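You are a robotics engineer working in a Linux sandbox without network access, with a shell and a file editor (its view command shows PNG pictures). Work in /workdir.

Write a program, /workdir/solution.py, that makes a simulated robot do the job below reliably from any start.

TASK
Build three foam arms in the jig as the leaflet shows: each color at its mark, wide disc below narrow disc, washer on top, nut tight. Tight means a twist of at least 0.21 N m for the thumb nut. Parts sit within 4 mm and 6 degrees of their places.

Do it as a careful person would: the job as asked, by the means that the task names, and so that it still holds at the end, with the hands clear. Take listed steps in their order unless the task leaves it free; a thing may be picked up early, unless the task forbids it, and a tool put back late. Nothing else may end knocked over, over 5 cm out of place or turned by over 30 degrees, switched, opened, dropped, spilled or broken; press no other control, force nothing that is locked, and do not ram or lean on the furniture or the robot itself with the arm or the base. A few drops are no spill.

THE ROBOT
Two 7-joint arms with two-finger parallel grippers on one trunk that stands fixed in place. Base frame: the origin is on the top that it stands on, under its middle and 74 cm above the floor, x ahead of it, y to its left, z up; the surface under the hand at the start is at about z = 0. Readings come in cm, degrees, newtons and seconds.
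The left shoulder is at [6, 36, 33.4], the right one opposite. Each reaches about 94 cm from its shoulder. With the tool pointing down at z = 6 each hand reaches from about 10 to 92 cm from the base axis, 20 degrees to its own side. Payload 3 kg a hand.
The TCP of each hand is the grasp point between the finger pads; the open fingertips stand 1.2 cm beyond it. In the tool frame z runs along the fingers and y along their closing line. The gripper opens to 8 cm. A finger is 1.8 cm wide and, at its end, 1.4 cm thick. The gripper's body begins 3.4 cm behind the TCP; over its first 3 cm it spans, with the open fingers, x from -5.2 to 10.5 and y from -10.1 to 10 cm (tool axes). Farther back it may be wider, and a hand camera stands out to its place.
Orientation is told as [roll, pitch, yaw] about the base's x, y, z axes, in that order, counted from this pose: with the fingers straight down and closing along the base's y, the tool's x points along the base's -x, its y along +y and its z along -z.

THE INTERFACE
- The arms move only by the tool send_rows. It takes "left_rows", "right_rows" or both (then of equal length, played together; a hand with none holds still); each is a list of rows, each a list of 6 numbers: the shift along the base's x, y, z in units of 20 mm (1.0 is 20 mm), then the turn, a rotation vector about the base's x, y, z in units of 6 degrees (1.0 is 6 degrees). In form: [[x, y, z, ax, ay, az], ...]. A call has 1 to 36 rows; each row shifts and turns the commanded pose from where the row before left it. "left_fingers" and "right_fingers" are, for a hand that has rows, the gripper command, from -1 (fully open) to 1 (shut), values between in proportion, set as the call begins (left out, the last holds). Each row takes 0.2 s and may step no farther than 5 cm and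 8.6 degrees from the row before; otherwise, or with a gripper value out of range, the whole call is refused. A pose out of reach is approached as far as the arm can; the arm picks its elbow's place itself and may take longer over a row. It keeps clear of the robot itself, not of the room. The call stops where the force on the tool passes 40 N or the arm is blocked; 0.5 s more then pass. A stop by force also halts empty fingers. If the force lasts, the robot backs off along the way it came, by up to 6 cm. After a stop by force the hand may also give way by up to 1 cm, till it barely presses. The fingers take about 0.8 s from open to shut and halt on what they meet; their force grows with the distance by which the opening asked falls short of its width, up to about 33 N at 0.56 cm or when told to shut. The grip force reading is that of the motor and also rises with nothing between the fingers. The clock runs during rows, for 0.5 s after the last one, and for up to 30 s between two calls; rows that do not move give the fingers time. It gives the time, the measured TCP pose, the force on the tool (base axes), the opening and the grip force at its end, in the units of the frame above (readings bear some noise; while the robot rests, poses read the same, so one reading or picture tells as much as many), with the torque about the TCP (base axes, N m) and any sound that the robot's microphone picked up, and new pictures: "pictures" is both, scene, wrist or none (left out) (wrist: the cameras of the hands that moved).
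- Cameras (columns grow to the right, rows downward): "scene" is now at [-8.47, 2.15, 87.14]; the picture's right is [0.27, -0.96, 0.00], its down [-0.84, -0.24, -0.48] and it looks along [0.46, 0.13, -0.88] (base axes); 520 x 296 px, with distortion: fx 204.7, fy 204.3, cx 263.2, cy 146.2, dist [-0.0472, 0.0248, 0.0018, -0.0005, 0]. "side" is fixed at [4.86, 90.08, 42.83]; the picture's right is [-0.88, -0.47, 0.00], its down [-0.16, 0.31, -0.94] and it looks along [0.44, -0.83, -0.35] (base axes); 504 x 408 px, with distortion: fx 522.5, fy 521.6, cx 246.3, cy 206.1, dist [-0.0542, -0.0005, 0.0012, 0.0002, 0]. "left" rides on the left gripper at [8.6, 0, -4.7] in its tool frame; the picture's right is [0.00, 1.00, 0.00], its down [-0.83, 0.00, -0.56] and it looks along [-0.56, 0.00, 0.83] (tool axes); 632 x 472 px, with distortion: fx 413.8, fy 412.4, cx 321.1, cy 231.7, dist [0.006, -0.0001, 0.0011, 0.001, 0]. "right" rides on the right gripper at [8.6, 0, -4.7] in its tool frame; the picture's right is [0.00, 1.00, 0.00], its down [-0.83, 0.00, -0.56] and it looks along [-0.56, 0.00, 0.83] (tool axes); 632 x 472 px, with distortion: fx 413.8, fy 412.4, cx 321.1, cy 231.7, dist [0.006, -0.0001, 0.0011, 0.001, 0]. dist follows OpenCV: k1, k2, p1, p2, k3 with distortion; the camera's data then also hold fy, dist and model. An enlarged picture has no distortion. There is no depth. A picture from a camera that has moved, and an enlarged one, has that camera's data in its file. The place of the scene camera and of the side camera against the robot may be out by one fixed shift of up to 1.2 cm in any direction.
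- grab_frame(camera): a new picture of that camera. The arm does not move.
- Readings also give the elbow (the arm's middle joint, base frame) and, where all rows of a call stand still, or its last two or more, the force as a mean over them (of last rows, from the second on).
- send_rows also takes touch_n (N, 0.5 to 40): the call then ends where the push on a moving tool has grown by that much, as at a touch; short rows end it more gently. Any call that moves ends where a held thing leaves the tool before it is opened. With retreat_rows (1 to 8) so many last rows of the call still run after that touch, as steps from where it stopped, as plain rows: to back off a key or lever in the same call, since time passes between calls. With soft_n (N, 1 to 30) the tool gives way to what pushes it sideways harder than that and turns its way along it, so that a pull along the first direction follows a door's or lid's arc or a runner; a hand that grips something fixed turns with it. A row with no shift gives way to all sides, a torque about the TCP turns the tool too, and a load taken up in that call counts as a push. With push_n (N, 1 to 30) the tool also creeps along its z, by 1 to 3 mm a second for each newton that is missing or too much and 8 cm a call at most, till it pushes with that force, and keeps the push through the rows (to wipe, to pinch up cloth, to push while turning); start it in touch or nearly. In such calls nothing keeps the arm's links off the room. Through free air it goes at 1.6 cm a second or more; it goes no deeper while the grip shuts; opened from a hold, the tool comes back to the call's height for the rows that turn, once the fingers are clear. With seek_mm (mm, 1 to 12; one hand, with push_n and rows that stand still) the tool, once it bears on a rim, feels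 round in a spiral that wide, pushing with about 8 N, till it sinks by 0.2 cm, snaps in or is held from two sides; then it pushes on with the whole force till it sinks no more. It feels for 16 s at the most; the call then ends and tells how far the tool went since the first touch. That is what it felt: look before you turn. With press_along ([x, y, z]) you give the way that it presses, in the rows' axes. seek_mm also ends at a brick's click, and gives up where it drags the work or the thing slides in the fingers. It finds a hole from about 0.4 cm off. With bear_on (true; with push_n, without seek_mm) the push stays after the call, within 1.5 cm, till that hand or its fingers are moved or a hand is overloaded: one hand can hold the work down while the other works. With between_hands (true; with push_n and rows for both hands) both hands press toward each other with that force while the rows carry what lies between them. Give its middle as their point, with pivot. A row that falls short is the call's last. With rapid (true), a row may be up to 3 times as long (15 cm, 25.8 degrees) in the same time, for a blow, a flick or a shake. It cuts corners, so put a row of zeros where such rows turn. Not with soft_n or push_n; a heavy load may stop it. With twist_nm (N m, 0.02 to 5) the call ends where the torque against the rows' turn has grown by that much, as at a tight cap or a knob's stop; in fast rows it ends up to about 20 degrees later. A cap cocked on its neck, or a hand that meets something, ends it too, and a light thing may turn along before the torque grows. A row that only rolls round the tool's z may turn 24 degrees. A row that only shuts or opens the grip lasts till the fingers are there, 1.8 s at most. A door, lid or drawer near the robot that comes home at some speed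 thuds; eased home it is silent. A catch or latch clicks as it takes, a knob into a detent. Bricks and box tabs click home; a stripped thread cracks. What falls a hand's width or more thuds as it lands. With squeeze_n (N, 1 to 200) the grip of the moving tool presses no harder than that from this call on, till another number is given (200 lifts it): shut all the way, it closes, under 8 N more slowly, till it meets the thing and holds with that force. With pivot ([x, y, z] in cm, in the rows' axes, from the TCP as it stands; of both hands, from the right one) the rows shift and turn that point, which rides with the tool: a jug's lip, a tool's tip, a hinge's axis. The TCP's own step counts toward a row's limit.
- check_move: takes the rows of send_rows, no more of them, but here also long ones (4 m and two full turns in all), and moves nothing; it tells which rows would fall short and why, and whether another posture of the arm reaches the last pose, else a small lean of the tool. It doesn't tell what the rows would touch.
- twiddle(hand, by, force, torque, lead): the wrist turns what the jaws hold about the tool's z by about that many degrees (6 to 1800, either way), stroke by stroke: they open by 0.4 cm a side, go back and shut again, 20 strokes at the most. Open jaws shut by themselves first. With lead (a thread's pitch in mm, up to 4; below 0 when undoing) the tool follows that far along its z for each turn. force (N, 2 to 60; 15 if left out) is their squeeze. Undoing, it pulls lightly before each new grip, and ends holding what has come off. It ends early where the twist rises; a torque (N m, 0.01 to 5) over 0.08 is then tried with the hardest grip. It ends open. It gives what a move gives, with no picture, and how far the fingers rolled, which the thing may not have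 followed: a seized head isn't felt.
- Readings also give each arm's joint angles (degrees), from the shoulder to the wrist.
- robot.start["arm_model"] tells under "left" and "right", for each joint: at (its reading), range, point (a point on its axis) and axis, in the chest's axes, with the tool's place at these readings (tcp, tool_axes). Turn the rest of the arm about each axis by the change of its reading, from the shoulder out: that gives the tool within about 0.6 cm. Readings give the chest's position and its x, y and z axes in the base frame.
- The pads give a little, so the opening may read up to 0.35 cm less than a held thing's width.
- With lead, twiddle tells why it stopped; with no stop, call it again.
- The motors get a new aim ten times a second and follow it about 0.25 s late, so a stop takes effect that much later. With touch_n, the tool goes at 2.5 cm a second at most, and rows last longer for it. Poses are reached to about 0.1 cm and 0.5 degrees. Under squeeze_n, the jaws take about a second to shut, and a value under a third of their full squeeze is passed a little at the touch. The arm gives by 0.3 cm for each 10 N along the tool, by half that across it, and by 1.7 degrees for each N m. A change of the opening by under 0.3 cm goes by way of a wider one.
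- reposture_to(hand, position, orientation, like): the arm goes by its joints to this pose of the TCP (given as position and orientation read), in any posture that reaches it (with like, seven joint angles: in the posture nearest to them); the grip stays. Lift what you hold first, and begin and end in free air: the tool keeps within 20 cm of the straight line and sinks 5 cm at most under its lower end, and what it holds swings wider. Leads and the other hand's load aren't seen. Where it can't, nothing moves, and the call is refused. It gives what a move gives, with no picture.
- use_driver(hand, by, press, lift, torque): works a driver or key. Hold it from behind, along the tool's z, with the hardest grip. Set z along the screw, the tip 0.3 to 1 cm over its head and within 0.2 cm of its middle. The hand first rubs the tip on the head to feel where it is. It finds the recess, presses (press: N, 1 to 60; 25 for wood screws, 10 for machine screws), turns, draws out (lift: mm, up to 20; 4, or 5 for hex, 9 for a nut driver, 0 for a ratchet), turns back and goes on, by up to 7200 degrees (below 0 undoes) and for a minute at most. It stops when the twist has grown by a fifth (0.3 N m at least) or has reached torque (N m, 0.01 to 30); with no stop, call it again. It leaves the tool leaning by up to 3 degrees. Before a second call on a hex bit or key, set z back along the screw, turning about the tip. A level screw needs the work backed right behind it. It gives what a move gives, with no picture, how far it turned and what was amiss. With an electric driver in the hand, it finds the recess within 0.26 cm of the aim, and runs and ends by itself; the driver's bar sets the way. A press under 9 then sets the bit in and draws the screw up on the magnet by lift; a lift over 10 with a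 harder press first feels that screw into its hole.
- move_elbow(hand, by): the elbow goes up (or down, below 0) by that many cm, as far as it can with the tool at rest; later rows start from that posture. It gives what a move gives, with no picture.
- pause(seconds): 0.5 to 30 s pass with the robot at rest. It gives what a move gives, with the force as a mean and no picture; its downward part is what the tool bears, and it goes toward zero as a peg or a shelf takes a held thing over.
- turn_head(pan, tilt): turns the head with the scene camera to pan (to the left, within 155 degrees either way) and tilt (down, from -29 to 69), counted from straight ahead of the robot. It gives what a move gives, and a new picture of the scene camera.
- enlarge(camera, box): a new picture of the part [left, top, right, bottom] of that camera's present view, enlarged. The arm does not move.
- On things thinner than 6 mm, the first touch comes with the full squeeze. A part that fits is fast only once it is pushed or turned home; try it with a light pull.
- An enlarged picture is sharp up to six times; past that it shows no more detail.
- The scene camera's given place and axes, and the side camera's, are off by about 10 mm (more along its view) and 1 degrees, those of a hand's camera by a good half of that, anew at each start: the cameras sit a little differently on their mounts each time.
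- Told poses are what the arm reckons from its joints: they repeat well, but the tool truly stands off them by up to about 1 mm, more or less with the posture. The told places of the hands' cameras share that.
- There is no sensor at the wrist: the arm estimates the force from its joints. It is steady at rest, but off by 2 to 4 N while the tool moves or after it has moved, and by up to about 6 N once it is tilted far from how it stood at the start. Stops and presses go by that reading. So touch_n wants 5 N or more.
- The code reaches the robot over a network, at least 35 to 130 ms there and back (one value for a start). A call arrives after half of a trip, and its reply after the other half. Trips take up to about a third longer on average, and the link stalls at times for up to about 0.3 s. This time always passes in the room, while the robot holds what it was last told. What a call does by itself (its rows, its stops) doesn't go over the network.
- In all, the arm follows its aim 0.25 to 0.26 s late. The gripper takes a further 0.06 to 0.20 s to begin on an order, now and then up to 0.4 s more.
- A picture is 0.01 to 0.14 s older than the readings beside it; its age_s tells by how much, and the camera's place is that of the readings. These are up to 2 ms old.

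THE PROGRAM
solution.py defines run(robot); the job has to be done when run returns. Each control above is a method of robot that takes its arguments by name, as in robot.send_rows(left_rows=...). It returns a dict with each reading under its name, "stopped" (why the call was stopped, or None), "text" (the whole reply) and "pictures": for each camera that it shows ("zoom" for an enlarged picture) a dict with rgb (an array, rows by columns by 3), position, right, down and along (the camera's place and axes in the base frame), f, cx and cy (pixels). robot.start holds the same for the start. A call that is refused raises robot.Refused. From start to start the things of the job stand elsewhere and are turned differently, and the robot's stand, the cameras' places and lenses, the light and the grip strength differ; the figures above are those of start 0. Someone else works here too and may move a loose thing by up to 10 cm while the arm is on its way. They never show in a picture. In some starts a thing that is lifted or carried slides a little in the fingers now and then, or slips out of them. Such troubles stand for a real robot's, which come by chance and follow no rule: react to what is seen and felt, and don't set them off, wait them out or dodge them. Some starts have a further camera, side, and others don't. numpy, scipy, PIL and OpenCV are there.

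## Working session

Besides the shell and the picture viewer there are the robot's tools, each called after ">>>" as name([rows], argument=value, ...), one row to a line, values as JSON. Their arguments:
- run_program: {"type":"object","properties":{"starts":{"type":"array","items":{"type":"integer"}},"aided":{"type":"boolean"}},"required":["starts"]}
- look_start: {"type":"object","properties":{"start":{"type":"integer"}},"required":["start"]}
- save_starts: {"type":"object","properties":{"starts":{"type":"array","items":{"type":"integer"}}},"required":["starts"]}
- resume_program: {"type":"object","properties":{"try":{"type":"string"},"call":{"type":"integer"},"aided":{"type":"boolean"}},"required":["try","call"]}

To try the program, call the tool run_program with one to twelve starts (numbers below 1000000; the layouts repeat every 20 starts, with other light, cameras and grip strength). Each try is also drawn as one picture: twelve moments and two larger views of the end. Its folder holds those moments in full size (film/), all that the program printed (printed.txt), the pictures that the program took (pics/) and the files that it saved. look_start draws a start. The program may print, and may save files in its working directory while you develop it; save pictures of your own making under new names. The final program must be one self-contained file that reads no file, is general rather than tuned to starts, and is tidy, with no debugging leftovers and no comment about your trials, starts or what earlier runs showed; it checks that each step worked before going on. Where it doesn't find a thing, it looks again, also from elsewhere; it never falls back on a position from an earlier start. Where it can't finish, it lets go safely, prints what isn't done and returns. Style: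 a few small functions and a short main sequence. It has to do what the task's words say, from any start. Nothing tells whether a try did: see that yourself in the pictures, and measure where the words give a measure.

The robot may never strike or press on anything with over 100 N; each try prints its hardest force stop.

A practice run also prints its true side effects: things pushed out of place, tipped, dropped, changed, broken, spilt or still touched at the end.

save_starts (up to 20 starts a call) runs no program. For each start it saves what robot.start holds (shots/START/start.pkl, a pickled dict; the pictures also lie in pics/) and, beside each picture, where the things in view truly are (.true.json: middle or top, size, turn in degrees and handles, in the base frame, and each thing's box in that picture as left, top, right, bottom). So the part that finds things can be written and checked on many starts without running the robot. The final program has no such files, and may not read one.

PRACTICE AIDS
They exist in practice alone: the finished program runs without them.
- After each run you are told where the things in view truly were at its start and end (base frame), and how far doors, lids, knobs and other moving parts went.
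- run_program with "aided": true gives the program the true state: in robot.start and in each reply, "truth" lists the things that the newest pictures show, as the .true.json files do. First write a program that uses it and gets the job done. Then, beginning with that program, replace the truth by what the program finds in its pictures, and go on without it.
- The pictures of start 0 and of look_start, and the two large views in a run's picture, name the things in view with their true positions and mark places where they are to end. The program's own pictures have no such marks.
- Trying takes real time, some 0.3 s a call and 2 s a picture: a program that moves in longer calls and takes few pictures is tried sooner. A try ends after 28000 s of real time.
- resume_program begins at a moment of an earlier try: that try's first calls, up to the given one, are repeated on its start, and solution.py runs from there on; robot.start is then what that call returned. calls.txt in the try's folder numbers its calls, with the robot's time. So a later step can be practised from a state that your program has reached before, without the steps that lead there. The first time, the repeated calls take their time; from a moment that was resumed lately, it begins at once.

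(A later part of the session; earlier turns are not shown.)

```bash
cd /workdir && cat src/c_things.py
```

```text
# ---------------------------------------------------------------- the jig and the leaflet

@dataclass
class Frame:
    """A place on the table with a heading."""
    origin: np.ndarray
    yaw: float

    @property
    def axes(self):
        return turn(UP * self.yaw)

    def point(self, x, y, z):
        return self.origin + self.axes @ [x, y, z]


SOCKETS = (SOCKET_PITCH, 0.0, -SOCKET_PITCH)
JIG_EDGES = joined(rectangle(-1, 0, PLATE_TOP, 4.5, 13.5, 20) + [
    edge for y in SOCKETS for edge in
    rectangle(0, y, SOCKET_TOP, 1.45, 1.45, 10) + rectangle(LABEL_X, y, PLATE_TOP, 1.02, 2.98, 10)])
LEAFLET_AXES = turn(Y * LEAFLET_LEAN)
LEAFLET_EDGES = joined([segment((0, -21, 0.5), (0, 21, 0.5), 30)] + [
    segment((0, y, 0.5), (0, y, 0.5) + 22 * LEAFLET_AXES[:, 2], 40) for y in (-21, 21)])


def placed(edges, origin, yaw):
    points, tangents = (part @ turn(UP * yaw).T for part in edges)
    return points + origin, tangents, np.ones(len(points))


def spot_jig(view):
    """The rough place of the middle socket, by the grey plate with three labels, or None."""
    step = 0.25
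    x, y = np.meshgrid(np.arange(-8, 8.1, step), np.arange(-15, 15.1, step), indexing='ij')
    label = (abs(x - LABEL_X) < 1) & (abs((y + 4.5) % SOCKET_PITCH - 4.5) < 3)
    pattern = np.float32(label | (abs(x + 1) > 4.5) | (abs(y) > 13.5))
    ahead = view.on_level(view.eye + view.axes[:, 2], PLATE_TOP)
    best, jig = 0.65, None
    for yaw in range(-40, 41, 4):
        points, rgb = ground_plan(view, ahead, 28, 36, step, yaw)
        chroma = view.chroma(cv2.blur(rgb, (3, 3)))
        vivid = np.where(np.linalg.norm(chroma, axis=2) > 0.55, 0.45, chroma @ [1, -1])
        match = cv2.matchTemplate(np.float32(vivid), pattern, cv2.TM_CCOEFF_NORMED)
        row, column = np.unravel_index(match.argmax(), match.shape)
        if match.max() > best:
            middle = points[row + x.shape[0] // 2, column + x.shape[1] // 2]
            best, jig = match.max(), Frame(middle * [1, 1, 0], yaw)
    return jig


def fit_jig(views, jig, mount, mount_spread, reaches):
    """Fits the jig's pose together with the camera's mount; also gives the worst edge share."""
    def outline(values, view):
        view.set_mount(values[:6])
        return placed(JIG_EDGES, values[6:9], values[9])

    values, shares = fit(views, outline, np.r_[mount, jig.origin, jig.yaw],
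                         [mount_spread] * 6 + [1, 1, 0.03, 3], reaches)
    for view in views:
        view.set_mount(values[:6])
    return Frame(values[6:9], values[9]), values[:6], min(shares)


def patch_chroma(view, jig, x, y, half_x, half_y):
    rgb = ground_plan(view, jig.point(x, y, PLATE_TOP), half_x, half_y, 0.2, jig.yaw)[1]
    return np.median(view.chroma(rgb), (0, 1))


def colour_cast(view, jig):
    """The camera's colour cast, from the bluish grey of the jig's plate."""
    return view.cast + patch_chroma(view, jig, 0, 0, 3, 13) - [-0.035, 0.05]


def read_marks(view, jig):
    """For each colour, how far along the jig the socket at its label lies."""
    def colour_at(y):
        seen = patch_chroma(view, jig, LABEL_X, y, 0.8, 2.6)
        return max(COLOURS, key=lambda colour: unit(np.array(CHROMA[colour])) @ seen)

    return {colour_at(y): y for y in SOCKETS}


def fit_leaflet(views, jig):
    """The middle of the leaflet's lower edge, sought behind the board."""
    def outline(values, _):
        return placed(LEAFLET_EDGES, [*values[:2], 0], values[2])

    fits = [fit(views, outline, [*jig.point(17.8, y, 0)[:2], jig.yaw], [1, 2, 2], (1.2, 0.8, 0.4, 0.2))
            for y in np.arange(-9, 10, 1.5)]
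    (x, y, yaw), _ = max(fits, key=lambda found: sum(found[1]))
    return Frame(np.array([x, y, 0]), yaw)


# ---------------------------------------------------------------- the parts and their outlines

@dataclass(eq=False)
class Part:
    """A part's z runs along its hole; a spindle's runs from its foot to its tip."""
    kind: str
    centre: np.ndarray
    axes: np.ndarray
    share: float = 0.0

    @property
    def axis(self):
        return self.axes[:, 2]

    @property
    def tilt(self):
        return min(angle(self.axis, UP), angle(self.axis, -UP))

    def moved(self, shift, rotation):
        return Part(self.kind, self.centre + shift, turn(rotation) @ self.axes)

    def out_of(self, place, axes):
        """The part in base axes, if it was given in those of a pose."""
        return Part(self.kind, place + axes @ self.centre, axes @ self.axes, self.share)

    def into(self, place, axes):
        return self.out_of(-place @ axes, axes.T)

    def sections(self):
        """The part as cylinders: radius, from, to."""
        if self.kind == 'spindle':
            return [FOOT, SLEEVE, COLLAR, THREAD]
        radius, height = ROUND[self.kind]
        return [(radius, -height / 2, height / 2)]

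    def surface(self, every=4):
        return self.centre + np.concatenate([
            radius * CIRCLE[::every] + UP * z for radius, low, high in self.sections()
            for z in np.linspace(low, high, int(high - low) + 2)]) @ self.axes.T

    def bottom(self):
        return self.surface()[:, 2].min()


CIRCLE = np.array([[np.cos(a), np.sin(a), 0] for a in np.arange(64) * np.pi / 32])


def rim(eye, radius, z, outward, every=1, weight=1.0):
    """The circle at one end of a cylinder about z; `outward` is the way that its face looks."""
    ring = CIRCLE[::every]
    facing = ((eye[2] - z) * outward > 0) | (ring @ eye > radius)
    return radius * ring + UP * z, ring[:, [1, 0, 2]] * [-1, 1, 0], facing * weight


def flanks(eye, radius, low, high, count, weight=1.0):
    """The two straight sides of a cylinder about z."""
    distance = max(np.hypot(*eye[:2]), 1e-6)
    limb = np.arccos(min(radius / distance, 1)) * np.array([-1, 1]) + np.arctan2(eye[1], eye[0])
    plain = np.full(count, weight * (distance > 1.5 * radius))
    return [(*segment((x, y, low), (x, y, high), count), plain)
            for x, y in zip(radius * np.cos(limb), radius * np.sin(limb))]


def behind(points, eye, radius, z):
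    """Which points a disc at height z hides from the eye."""
    share = (z - points[:, 2]) / (eye[2] - points[:, 2] + 1e-9)
    crossing = points[:, :2] + share[:, None] * (eye[:2] - points[:, :2])
    return (share > 1e-3) & (share < 1) & (np.linalg.norm(crossing, axis=1) < radius + 0.05)


def round_outline(kind, eye):
    radius, height = ROUND[kind]
    way = np.copysign(1, eye[2])
    top, faint = way * height / 2, 0.3 if kind == 'washer' else 0.6
    open_to_eye = abs(eye[2] - top) > 0.4 * np.hypot(*eye[:2])
    hole = rim(eye, 0.44, top - way * (0 if kind == 'nut' else 0.1), way, 2, 0.7 * open_to_eye)
    return joined([rim(eye, radius, top, way), rim(eye, radius, -top, -way, 1, faint), hole]
                  + flanks(eye, radius, -top, top, int(4 * height), faint))


def foot_edges(eye):
    """The long edges and the end of a spindle's square foot."""
    half, low, high = FOOT
    pieces = []
    for a, b in ((X, Y), (Y, -X), (-X, -Y), (-Y, X)):
        corner, seen = half * (a + b), (eye @ a > half, eye @ b > half)
        pieces.append((*segment(corner + UP * low, corner + UP * high, 8), np.full(8, 0.7 * any(seen))))
        pieces.append((*segment(corner + UP * low, half * (a - b) + UP * low, 4), np.full(4, 0.7 * seen[0])))
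    return pieces


def spindle_outline(eye):
    points, tangents, plain = joined(
        flanks(eye, *SLEEVE, 20) + flanks(eye, *THREAD, 20) + foot_edges(eye)
        + [rim(eye, SLEEVE[0], SLEEVE[1], -1, 2), rim(eye, COLLAR[0], COLLAR[1], -1, 2),
           rim(eye, COLLAR[0], COLLAR[2], 1, 2), rim(eye, 0.3, 8.0, 1, 8)])
    for radius, z in ((COLLAR[0], COLLAR[1]), (COLLAR[0], COLLAR[2]), SLEEVE[:2]):
        plain[behind(points, eye, radius, z)] = 0
    return points, tangents, plain


def outline_of(part, view):
    eye = (view.eye - part.centre) @ part.axes
    points, tangents, plain = (spindle_outline(eye) if part.kind == 'spindle'
                               else round_outline(part.kind, eye))
    return points @ part.axes.T + part.centre, tangents @ part.axes.T, plain


WIDE_SEARCH, NEAR_SEARCH = (0.8, 0.5, 0.3, 0.15, 0.08), (0.35, 0.25, 0.15, 0.08, 0.05)


def fit_part(view, part, shifts, turns, reaches):
    """Fits a part that may shift by about the given vectors and turn by the given turns."""
    shifts, turns = np.reshape(shifts, (-1, 3)), np.reshape(turns, (-1, 3))

    def posed(values):
        return part.moved(values[:len(shifts)] @ shifts, values[len(shifts):] @ turns)

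    count = len(shifts) + len(turns)
    values, shares = fit([view], lambda values, _: outline_of(posed(values), view),
                         np.zeros(count), np.ones(count), reaches)
    fitted = posed(values)
    fitted.share = shares[0]
    return fitted


def best_of(parts):
    return max(parts, key=lambda part: part.share)


# ---------------------------------------------------------------- finding loose parts

PLAN_STEP, PLAN_LEVEL = 0.2, 2.4
LEVEL_SHIFTS = 0.6 * np.array([X, Y])


def hue_of(kind):
    return kind.split()[1] if 'disc' in kind else 'grey'


def likeness(view, rgb, kind):
    """How much colours look like a kind of part, up to a constant."""
    off = np.linalg.norm(view.chroma(rgb) - CHROMA[hue_of(kind)], axis=-1)
    if 'disc' in kind:
        return np.float32(np.exp(-0.5 * (off / 0.25) ** 2))
    light = np.log(rgb.mean(-1) + 6) * (-1 if kind == 'nut' else 1)
    return np.float32(0.6 * np.exp(-0.5 * (off / 0.14) ** 2) + 0.8 * light)


def shifted(plan, offset):
    shift = np.float32([[1, 0, -offset[1] / PLAN_STEP], [0, 1, -offset[0] / PLAN_STEP]])
    return cv2.warpAffine(plan, shift, plan.shape[::-1], borderMode=cv2.BORDER_REPLICATE)


def peaks(response, least, most):
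    top = np.flatnonzero((response == maximum_filter(response, 15)) & (response > least))
    return top[np.argsort(-response.flat[top])][:most]


def blobs(like, usable, radius):
    """Where in a ground plan a patch of some size stands out all round."""
    inner = cv2.GaussianBlur(cv2.morphologyEx(like, cv2.MORPH_CLOSE, np.ones((7, 7))), (0, 0), 2.5)
    outer = np.sort([shifted(like, way * (radius + 0.9)) for way in CIRCLE[::4]], 0)[8:15].mean(0)
    return peaks(cv2.GaussianBlur(inner - outer, (0, 0), 2) * usable, 0.16, 14)


def bars(like, usable):
    """Where in a ground plan a bar like a spindle's sleeve stands out, and along which way."""
    ways, responses = CIRCLE[:32:2], []
    for way in ways:
        along = np.mean([shifted(like, way * t) for t in np.linspace(-2.4, 2.4, 7)], 0)
        beside = [shifted(along, np.cross(UP, way) * t) for t in (-1.9, 1.9, -0.6, 0.6)]
        responses.append(np.minimum(*beside[2:]) - np.maximum(*beside[:2]))
    response = cv2.GaussianBlur(np.max(responses, 0), (0, 0), 2) * usable
    return [(at, ways[np.argmax(responses, 0).flat[at]]) for at in peaks(response, 0.25, 8)]


def resting(view, kind, point, axes, level):
    """A part on the line of sight through a point, with its lowest point at a level."""
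    height = level - Part(kind, np.zeros(3), axes).bottom()
    return Part(kind, view.on_level(point, height), axes)


def has_colour(view, part):
    """Whether the part's face has the colour of its kind, and is dark or light as it should be."""
    radius, low, high = SLEEVE if part.kind == 'spindle' else part.sections()[0]
    middle = part.centre + part.axis * (low + high) / 2
    inner, outer = (view.sample(view.project(middle + CIRCLE * size))
                    for size in (0.6 * radius, radius + 1.2))
    off = np.linalg.norm(np.median(view.chroma(inner), 0) - CHROMA[hue_of(part.kind)])
    if 'disc' in part.kind:
        return off < 0.35
    return off < 0.2 and (np.median(inner) < np.median(outer)) == (part.kind == 'nut')


def fit_round(view, kind, point):
    """The pose that best explains a blob: flat if that fits, else leaning or on its side."""
    flat = best_of([fit_part(view, resting(view, kind, point, np.eye(3), level),
                             LEVEL_SHIFTS, [], WIDE_SEARCH) for level in (BOARD_TOP, 0, PLATE_TOP)])
    if flat.share > 0.93:
        return flat
    leans = [turn(way * 35) for way in CIRCLE[::8]] + [turn(way * 90) for way in CIRCLE[:32:8]]
    tilted = best_of([fit_part(view, resting(view, kind, point, axes, 0.5), np.diag([0.6, 0.6, 0.5]),
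                               15 * axes.T[:2], WIDE_SEARCH) for axes in leans + [np.eye(3)]])
    return tilted if tilted.share > flat.share + 0.06 else flat


def lying_axes(way, roll=0.0):
    return np.array([np.cross(UP, way), UP, way]).T @ turn(UP * roll)


def fit_spindle(view, point, way):
    """The pose of a lying spindle whose sleeve is seen at a point."""
    sleeve = view.on_level(point, 3.2)
    return best_of([fit_part(view, Part('spindle', sleeve + ahead * to_tip, lying_axes(to_tip)),
                             0.6 * np.eye(3), [6 * UP, 3 * np.cross(UP, way)], (1.0,) + WIDE_SEARCH)
                    for to_tip in (way, -way) for ahead in (1.5, 2.5, 3.5, 4.5)])


def with_roll(view, spindle):
    """The spindle fitted anew, with the turn of its square foot."""
    fits = [fit_part(view, spindle.moved(0, spindle.axis * roll), 0.3 * np.eye(3),
                     spindle.axes.T * [[2], [2], [8]], NEAR_SEARCH) for roll in range(-30, 46, 15)]
    return best_of(fits)


def sightings(view, is_free):
    """Guesses at what lies in a picture: a kind, a point and, for a spindle, its direction."""
    points, rgb = ground_plan(view, view.on_level(view.eye + view.axes[:, 2], PLAN_LEVEL), 28, 36, PLAN_STEP)
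    usable = view.shows(view.project(points)) & is_free(points)
    points = points.reshape(-1, 3)

    def like(kind):
        return cv2.GaussianBlur(likeness(view, rgb, kind), (0, 0), 0.8)

    for kind in [f'wide {colour} disc' for colour in COLOURS]:
        yield from ((kind, points[at], None) for at in blobs(like(kind), usable, ROUND[kind][0]))
    yield from (('spindle', points[at], way) for at, way in bars(like('spindle'), usable))
    for kind in ('washer', 'nut'):
        yield from ((kind, points[at], None) for at in blobs(like(kind), usable, ROUND[kind][0]))


def identify(view, kind, point, way):
    """The part at a sighting in an enlarged picture, or None."""
    if kind == 'spindle':
        part = with_roll(view, fit_spindle(view, point, way))
    else:
        part = best_of([fit_round(view, name, point) for name in {kind, kind.replace('wide', 'narrow')}])
    return part if part.share > 0.6 and has_colour(view, part) else None
```

```bash
cd /workdir && cat src/d_arm.py src/e_cell.py
```

```text
# ---------------------------------------------------------------- the arms' shape and reach

PARKED = np.array([0.0, -30, 0, 85, 0, 125, 0])
LINKS = np.array([  # spheres: joint, distance along its axis, distance along joint 6's, radius
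    (2, 0, 0, 7.3), (3, -6.5, 0, 6.8), (3, 6.5, 0, 6.8), (4, -28, 0, 7), (4, -19, 0, 6.5),
    (4, -10, 6, 5.5), (4, 0, 8, 6), (4, 0, 0, 6.3), (6, -13, 0, 6.3), (6, -7, 0, 6), (6, -2.5, 0, 5.5)])
PALM = np.array(  # spheres in tool axes: x, y, z, radius
    [(x * (1.0 if abs(y) > 8 else 1.5), y, -4.9, 1.8) for x in (-1, 0, 1) for y in np.linspace(-8.4, 8.4, 11)]
    + [(0, y, -7.6, 3.6) for y in np.linspace(-7, 7, 5)]
    + [(-3.7, y, -4.9, 1.8) for y in (-1.5, 0, 1.5)]
    + [(8.3, y, -5.7, 2.7) for y in (-1, 1)] + [(5, 0, -7, 2.6), (10, 0, -8, 3)])
FINGER = np.array([(x, y, z, r) for x in (-0.6, 0.6) for y, z, r in
                   ((0.3, 0.9, 0.3), (1.15, 0.9, 0.3), (0.75, 0.2, 0.7))]
                  + [(0, 1.1, -1, 1.15), (0, 1.6, -2.5, 1.6)])


def hand_spheres(opening):
    finger = FINGER + [0, opening / 2, 0, 0]
    return np.concatenate([PALM, finger, finger * [1, -1, 1, 1]])


def carried(spheres, places, axes):
    """The centres of spheres given in tool axes, for many tool poses."""
    return places[:, None] + spheres[:, :3] @ axes.transpose(0, 2, 1)


def rotation_vectors(matrices):
    sine = (matrices[:, [2, 0, 1], [1, 2, 0]] - matrices[:, [1, 2, 0], [2, 0, 1]]) / 2
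    cosine = (np.trace(matrices, axis1=1, axis2=2) - 1) / 2
    return unit(sine) * np.arctan2(np.linalg.norm(sine, axis=1), cosine)[:, None]


def pose_in(readings, name):
    axes = Rotation.from_euler('xyz', readings[name + '_orientation'], degrees=True).as_matrix()
    return np.array(readings[name + '_position'], float), axes @ TOOL_DOWN


class Arm:
    """One arm's kinematics, and what is known of its hand camera."""

    def __init__(self, start, name):
        model, chest = start['arm_model'][name], np.array(start['chest position'])
        self.name = name
        self.rest, (self.low, self.high) = np.array(model['at']), np.array(model['range']).T
        self.points, self.hinges = np.array(model['point']) + chest, unit(np.array(model['axis']))
        self.sense = np.sign(self.hinges[0, 2])  # one arm is the mirror image of the other
        self.tcp, self.tool = np.array(model['tcp']) + chest, np.array(model['tool_axes']).T
        place, axes = pose_in(start, name)
        camera = start['pictures'][name]
        self.lens, self.sight = (camera['position'] - place) @ axes, np.array(camera['along']) @ axes
        self.mount, self.cast, self.jig = np.zeros(6), np.zeros(2), None

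    def chain(self, joints):
        """For many postures: the tool's place and axes, and each joint's point and axis."""
        axes, shift = np.tile(np.eye(3), (len(joints), 1, 1)), np.zeros((len(joints), 3))
        points, hinges = [], []
        for point, hinge, bend in zip(self.points, self.hinges, np.radians(joints - self.rest).T):
            points.append(axes @ point + shift)
            hinges.append(axes @ hinge)
            cross, bend = np.cross(np.eye(3), hinge), bend[:, None, None]
            axes = axes @ (np.eye(3) + np.sin(bend) * cross + (1 - np.cos(bend)) * (cross @ cross))
            shift = points[-1] - axes @ point
        return axes @ self.tcp + shift, axes @ self.tool, np.stack(points, 1), np.stack(hinges, 1)

    def solve(self, places, axes, joints, rounds, ease=0.0):
        """Postures for many poses, and which were reached; `ease` draws joints off their limits."""
        elbow = joints[:, 2]
        for left in range(rounds, 0, -1):
            tcp, tool, points, hinges = self.chain(joints)
            miss = np.c_[places - tcp, 20 * rotation_vectors(axes @ tool.transpose(0, 2, 1))]
            effect = np.concatenate([np.cross(hinges, tcp[:, None] - points), 20 * hinges], 2)
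            wish = np.clip(joints, self.low + 25, self.high - 25) - joints
            wish[:, 2] = elbow - joints[:, 2]
            wish = np.radians(wish) * ease * (left > 6)
            rest = miss[:, :, None] - effect.transpose(0, 2, 1) @ wish[:, :, None]
            gram = effect.transpose(0, 2, 1) @ effect + 2 * np.eye(6)
            step = wish + (effect @ np.linalg.solve(gram, rest))[:, :, 0]
            step *= 0.4 / np.maximum(abs(step).max(1, keepdims=True), 0.4)
            joints = np.clip(joints + np.degrees(step), self.low + 2, self.high - 2)
        return joints, np.linalg.norm(miss, axis=1) < 0.05

    def seeds(self, places, twists):
        """Elbow-up postures that face the places, with given twists of elbow, forearm and wrist."""
        away = places - self.points[0]
        joints = np.tile([0.0, 10, 0, 125, 0, 55, 0], (len(places), 1))
        joints[:, 2::2] = twists
        joints[:, 0] = np.degrees(np.arctan2(away[:, 1], away[:, 0])) * self.sense - twists[:, 0]
        return joints

    def links(self, joints):
        _, _, points, hinges = self.chain(joints)
        joint = LINKS[:, 0].astype(int)
        offsets = hinges[:, joint] * LINKS[:, 1:2] + hinges[:, 5:6] * LINKS[:, 2:3]
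        return points[:, joint] + self.sense * offsets

    def strain(self, joints):
        """A cost for postures near a limit, reaching across or with a twisted elbow."""
        margin = np.minimum(joints - self.low, self.high - joints)
        across = np.maximum(joints[:, 0] - 30, 0)
        return (np.maximum(14 - margin, 0) ** 2).sum(1) / 25 + across / 25 + abs(joints[:, 2]) / 25


# ---------------------------------------------------------------- room to move

AMPLE = 9.0


def box(frame, middle, half):
    return frame.point(*middle), frame.axes, np.array(half, float), False


def post(middle, radius, half_height, axes=np.eye(3)):
    return np.array(middle, float), axes, np.array([radius, radius, half_height]), True


def solids_of(part):
    return [post(part.centre + part.axis * (low + high) / 2, radius, (high - low) / 2, part.axes)
            for radius, low, high in part.sections()]


def floors(jig):
    """The table, the board and the jig's plate."""
    return [box(jig, (0, 0, -50), (500, 500, 50)), box(jig, (-1, 0, 0), (17, 35, BOARD_TOP)),
            box(jig, (-1, 0, 0), (4.5, 13.5, PLATE_TOP))]


def fixtures(jig, leaflet):
    """The sockets, the leaflet, and the walls ahead and to the right with room to spare."""
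    panel = leaflet.point(0, 0, 0.5) + leaflet.axes @ LEAFLET_AXES @ [6, 0, 14.7]
    return [box(jig, (0, y, 0), (1.45, 1.45, SOCKET_TOP)) for y in SOCKETS] + [
        (panel, leaflet.axes @ LEAFLET_AXES, np.array([6.2, 21.3, 15.8]), False),
        box(leaflet, (14, 0, 0), (6, 21.3, 13)),
        box(jig, (88, 0, 0), (50, 500, 500)), box(jig, (0, -116, 0), (500, 50, 500))]


def cradle(spindle):
    """The two bars of the rack under a spindle that lies in it."""
    frame = Frame(spindle.centre * [1, 1, 0], np.degrees(np.arctan2(spindle.axis[1], spindle.axis[0])))
    return [box(frame, (station, 0, 0), (0.9, 3.3, 4.0)) for station in (-6.7, 4.5)]


def gaps(solids, centres, radii):
    """For each set of spheres, its least distance from the solids, as far as that matters."""
    least = np.full(len(centres), AMPLE)
    low, high = centres.min((0, 1)), centres.max((0, 1))
    for middle, axes, half, is_round in solids:
        if np.linalg.norm(middle.clip(low, high) - middle) > np.linalg.norm(half) + radii.max() + AMPLE:
            continue
        x, y, z = np.moveaxis(abs((centres - middle) @ axes), -1, 0)
        over = np.array([np.hypot(x, y) - half[0], z - half[2]] if is_round
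                        else [x - half[0], y - half[1], z - half[2]])
        distance = np.sqrt((np.maximum(over, 0) ** 2).sum(0)) + np.minimum(over.max(0), 0)
        least = np.minimum(least, (distance - radii).min(-1))
    return least


# ---------------------------------------------------------------- the robot and what it knows

STILL = [0.0] * 6
HOVER = 24.0


class Cell:
    """The robot, with one arm at work and the other parked, and the things around it."""

    def __init__(self, robot):
        self.robot, self.now = robot, robot.start
        self.arms = [Arm(robot.start, name) for name in ('right', 'left')]
        self.jig = Frame(np.array([36.0, 15, 0]), 0.0)  # until seen: the walls as near as may be
        self.leaflet, self.slots, self.marks = None, [], {}
        self.loose, self.stacks, self.held = [], {colour: [] for colour in COLOURS}, None
        self.random = np.random.default_rng(0)

    def reading(self, name):
        return self.now[f'{self.arm.name}_{name}']

    def pose(self):
        return pose_in(self.now, self.arm.name)

    def joints(self):
        return np.array(self.reading('joint angles'), float)

    def call(self, control, **arguments):
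        try:
            self.now = getattr(self.robot, control)(**arguments)
        except self.robot.Refused as refusal:
            raise Setback(f'{control} was refused: {refusal}') from None
        if self.held and self.reading('grip_width') < width_of(self.held.kind) - 0.8:
            kind, self.held = self.held.kind, None
            raise Setback(f'the {kind} slipped out of the fingers')

    def rows(self, rows, opening=None, **options):
        if opening is not None:
            options[self.arm.name + '_fingers'] = 1 - min(opening, 8) / 4
        options[self.arm.name + '_rows'] = [[float(value) for value in row] for row in rows]
        self.call('send_rows', **options)

    def move(self, place, axes, step=4.8, **options):
        """Goes straight to a pose, and tells whether it got there."""
        here, now = self.pose()
        shift, rotation = place - here, turn_of(axes @ now.T)
        count = min(int(max(np.linalg.norm(shift) / step, np.linalg.norm(rotation) / 8)) + 1, 36)
        self.rows([np.r_[shift / 2, rotation / 6] / count] * count, **options)
        here, now = self.pose()
        return np.linalg.norm(place - here) < 0.3 and np.linalg.norm(turn_of(axes @ now.T)) < 2

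    def go(self, place, axes, **options):
        if not self.move(place, axes, **options):
            raise Setback(f'the hand was held up: {self.now["stopped"]}')

    def grip(self, opening, squeeze=200):
        self.rows([STILL], opening, squeeze_n=squeeze)

    def look(self):
        """A picture of the hand camera; unless a part is held, the fingers are masked."""
        picture = self.robot.grab_frame(camera=self.arm.name)['pictures'][self.arm.name]
        return self.view_of(picture)

    def enlarge(self, view, point, radius):
        """An enlarged picture of what lies within a radius of a point in the present view."""
        size = np.array(view.hidden.shape[::-1])
        half = np.clip(radius * view.scale(point) / size[1], 1 / 10, 1 / 2) * size
        middle = np.clip(view.project(point), half, size - half)
        area = [int(round(edge)) for edge in (*(middle - half), *(middle + half))]
        return self.view_of(self.robot.enlarge(camera=self.arm.name, box=area)['pictures']['zoom'])

    def view_of(self, picture):
        view, (place, axes) = View(picture, self.arm.mount, self.arm.cast), self.pose()
        finger = np.array([(x, self.reading('grip_width') / 2 + y, z) for x in (-1.2, 1.2)
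                           for y, z in ((-0.2, 1.4), (1.7, 1.4), (-0.2, -3.4), (4, -3.4))])
        for side in () if self.held else (-1, 1):
            view.hide(place + finger * [1, side, 1] @ axes.T)
        return view

    def seated(self, colour, step):
        """The part of a step as it should sit, where the working arm reckons the jig to be."""
        jig = self.arm.jig or self.jig
        return Part(step.format(colour), jig.point(0, self.marks[colour], STEPS[step]), jig.axes)

    def obstacles(self, arm, but=None):
        """What an arm must keep clear of, floors aside; `but` is a loose part or a stack's colour."""
        leaflets = [self.leaflet] if self.leaflet else [
            Frame(self.jig.point(17, y, 0), self.jig.yaw) for y in (-25, 5)]
        parts = [part for part in self.loose if part is not but] + [
            self.seated(colour, step) for colour in COLOURS if colour != but for step in self.stacks[colour]]
        other, = (each for each in self.arms if each is not arm)
        links, tcp = other.links(PARKED[None])[0], other.chain(PARKED[None])[0][0]
        return ([solid for leaflet in leaflets for solid in fixtures(self.jig, leaflet)]
                + [solid for slot in self.slots for solid in cradle(slot)]
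                + [solid for part in parts for solid in solids_of(part)]
                + [post(each.points[0] * [1, 1, 0], 10.2, 42) for each in self.arms]
                + [post((0, 0, 0), 5, 90), post(other.points[0], 8, 30), post(tcp + 5 * UP, 11, 7)]
                + [post(centre, radius, radius) for centre, radius in zip(links, LINKS[:, 3])])


def width_of(kind):
    return 2 * (SLEEVE[0] if kind == 'spindle' else ROUND[kind][0])


# ---------------------------------------------------------------- choosing and making a way

@dataclass(eq=False)
class Route:
    """Tool axes and places: the arm travels to the first stop and goes on by straight moves."""
    cost: float
    axes: np.ndarray
    stops: list
    joints: np.ndarray = None
    arm: Arm = None


def hand_gaps(solids, routes, spheres):
    """For each route, the hand's least distance from the solids along it."""
    stops = np.array([route.stops for route in routes])
    stops = np.concatenate([stops] + [stops[:, 1:] + share * (stops[:, :-1] - stops[:, 1:])
                                      for share in (0.2, 0.5)], 1)
    axes = np.repeat([route.axes for route in routes], stops.shape[1], 0)
    centres = carried(spheres, stops.reshape(-1, 3), axes)
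    return gaps(solids, centres, spheres[:, 3]).reshape(len(routes), -1).min(1)


def best_posture(cell, arm, routes, costs, solids, wound):
    """The cheapest of the routes that an arm can follow, with its posture at the first stop."""
    far_back = (arm.low[6] + arm.high[6]) / 2 - arm.sense * 140
    forearms = (0,) if routes[0].axes[2, 2] < -0.5 else (0, -110, 110)
    twists = list(itertools.product((0, 35, -35), forearms, [far_back] if wound else (-150, -45, 60)))
    which = np.repeat(np.arange(len(routes)), len(twists))
    axes, costs = np.array([route.axes for route in routes])[which], costs[which]
    stops = np.array([route.stops for route in routes])[which].transpose(1, 0, 2)
    joints = arm.seeds(stops[-1], np.tile(twists, (len(routes), 1)))
    joints, _ = arm.solve(stops[-1], axes, joints, 35, ease=0.3)
    worst = np.zeros(len(which))
    for places in [*stops[:0:-1], *np.linspace(stops[1 % len(stops)], stops[0], 4)[1:]]:
        joints, reached = arm.solve(places, axes, joints, 5)
        gap = np.where(reached, gaps(solids, arm.links(joints), LINKS[:, 3]), -1)
        worst = np.maximum(worst, np.where(gap > 0, arm.strain(joints) + np.maximum(3 - gap, 0), np.inf))
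    costs = costs + worst + (abs(joints - cell.joints()).max(1) / 150 if arm is cell.arm else 1.5)
    if wound:
        costs[abs(joints[:, 6] - far_back) > 9] = np.inf
    best = costs.argmin()
    route = routes[which[best]]
    return Route(costs[best], route.axes, route.stops, joints[best], arm)


def choose(cell, routes, opening, arms, but=None, wound=False):
    """The cheapest route that one of the arms can follow without touching anything, or None.

    `wound` asks for the wrist to be turned far back, ready to tighten a nut.
    """
    routes = sorted(routes, key=lambda route: route.cost)
    best, spheres = Route(np.inf, None, None), hand_spheres(opening)
    touchable = floors(cell.jig) + [solid for step in cell.stacks.get(but, [])
                                    for solid in solids_of(cell.seated(but, step))]
    for first in range(0, len(routes), 48):
        if routes[first].cost + 2.5 > best.cost:
            break
        batch = routes[first:first + 48]
        batch = list(itertools.compress(batch, hand_gaps(touchable, batch, spheres) > 0.1))
        for arm in arms if batch else ():
            solids = cell.obstacles(arm, but)
            gap = hand_gaps(solids, batch, spheres)
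            costs = np.array([route.cost for route in batch]) + 3 * np.maximum(1.0 - gap, 0)
            clear = gap > 0.1
            if clear.any():
                found = best_posture(cell, arm, list(itertools.compress(batch, clear)), costs[clear],
                                     solids + floors(cell.jig), wound)
                best = min(best, found, key=lambda route: route.cost)
    return best if best.arm else None


def clearances(cell, solids, joints):
    """For many postures of the working arm: the tool's place, and the gap round arm, hand and load."""
    spheres = hand_spheres(8)
    if cell.held:
        load = cell.held.surface(16)
        spheres = np.r_[spheres, np.c_[load, np.full(len(load), 0.6)]]
    places, axes = cell.arm.chain(joints)[:2]
    return places, np.minimum(gaps(solids, carried(spheres, places, axes), spheres[:, 3]),
                              gaps(solids, cell.arm.links(joints), LINKS[:, 3]))


def can_swing(cell, solids, start, goal):
    """Whether the joints may go straight between two postures."""
    places, gap = clearances(cell, solids, np.linspace(start, goal, int(abs(goal - start).max() / 5) + 5))
    stray = np.linalg.norm(places - np.linspace(places[0], places[-1], len(places)), axis=1).max()
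    sag, at_ends = min(places[[0, -1], 2]) - places[:, 2].min(), min(gap[[0, -1]])
    return gap.min() > min(2.5, at_ends / 2, at_ends - 0.3) and stray < 16 and sag < 3.5


def waypoints(cell, solids, start, goal):
    """Free postures above and around the straight way between two others."""
    between = np.linspace(start, goal, 7).repeat(16, 0)
    places, axes = cell.arm.chain(between)[:2]
    places[:, 2] = np.maximum(places[:, 2], HOVER) + cell.random.uniform(3, 22, len(places))
    places[:, :2] += cell.random.normal(0, 5, (len(places), 2))
    joints = cell.arm.solve(places, axes, between + cell.random.normal(0, 6, between.shape), 8)[0]
    return joints[clearances(cell, solids, joints)[1] > 3]


def way_to(cell, goal):
    """Postures that lead to a goal, by way of others where the straight way is not clear."""
    start, solids = cell.joints(), cell.obstacles(cell.arm) + floors(cell.jig)
    if can_swing(cell, solids, start, goal):
        return [goal]
    nodes = np.r_[[start, goal], waypoints(cell, solids, start, goal)]
    lengths, known = (abs(nodes[:, None] - nodes).max(2) + 40) ** 1.3, set()
    lengths[0, 1] = lengths[1, 0] = np.inf
    for _ in range(300):
        distance, onward = dijkstra(lengths, indices=1, return_predecessors=True)
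        if np.isinf(distance[0]):
            break
        way = [0]
        while way[-1] != 1:
            way.append(onward[way[-1]])
        for a, b in set(zip(way, way[1:])) - known:
            if not can_swing(cell, solids, nodes[a], nodes[b]):
                lengths[a, b] = lengths[b, a] = np.inf
                break
            known.add((a, b))
        else:
            return nodes[way[1:]]
    raise Setback('no clear way was found')


def travel(cell, arm, goal):
    """Takes an arm to a posture, after parking the other one."""
    if arm is not cell.arm:
        travel(cell, cell.arm, PARKED)
        cell.arm = arm
    if abs(goal - cell.joints()).max() < 1:
        return
    for joints in way_to(cell, goal):
        (place,), (axes,) = arm.chain(joints[None])[:2]
        orientation = Rotation.from_matrix(axes @ TOOL_DOWN).as_euler('xyz', degrees=True)
        cell.call('reposture_to', hand=arm.name, position=place.tolist(),
                  orientation=orientation.tolist(), like=joints.tolist())
        if np.linalg.norm(cell.pose()[0] - place) > 1.5:
            raise Setback(f'the arm was held up: {cell.now["stopped"]}')


def rise(cell):
    """Lifts the hand straight up, clear of the parts or as far as the arm reaches."""
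    place, axes = cell.pose()
    if place[2] < HOVER - 1:
        places = np.linspace(np.r_[place[:2], HOVER], place, 8)
        reached = cell.arm.solve(places, axes[None], np.tile(cell.joints(), (8, 1)), 12)[1]
        cell.move(places[reached.argmax()], axes)
```

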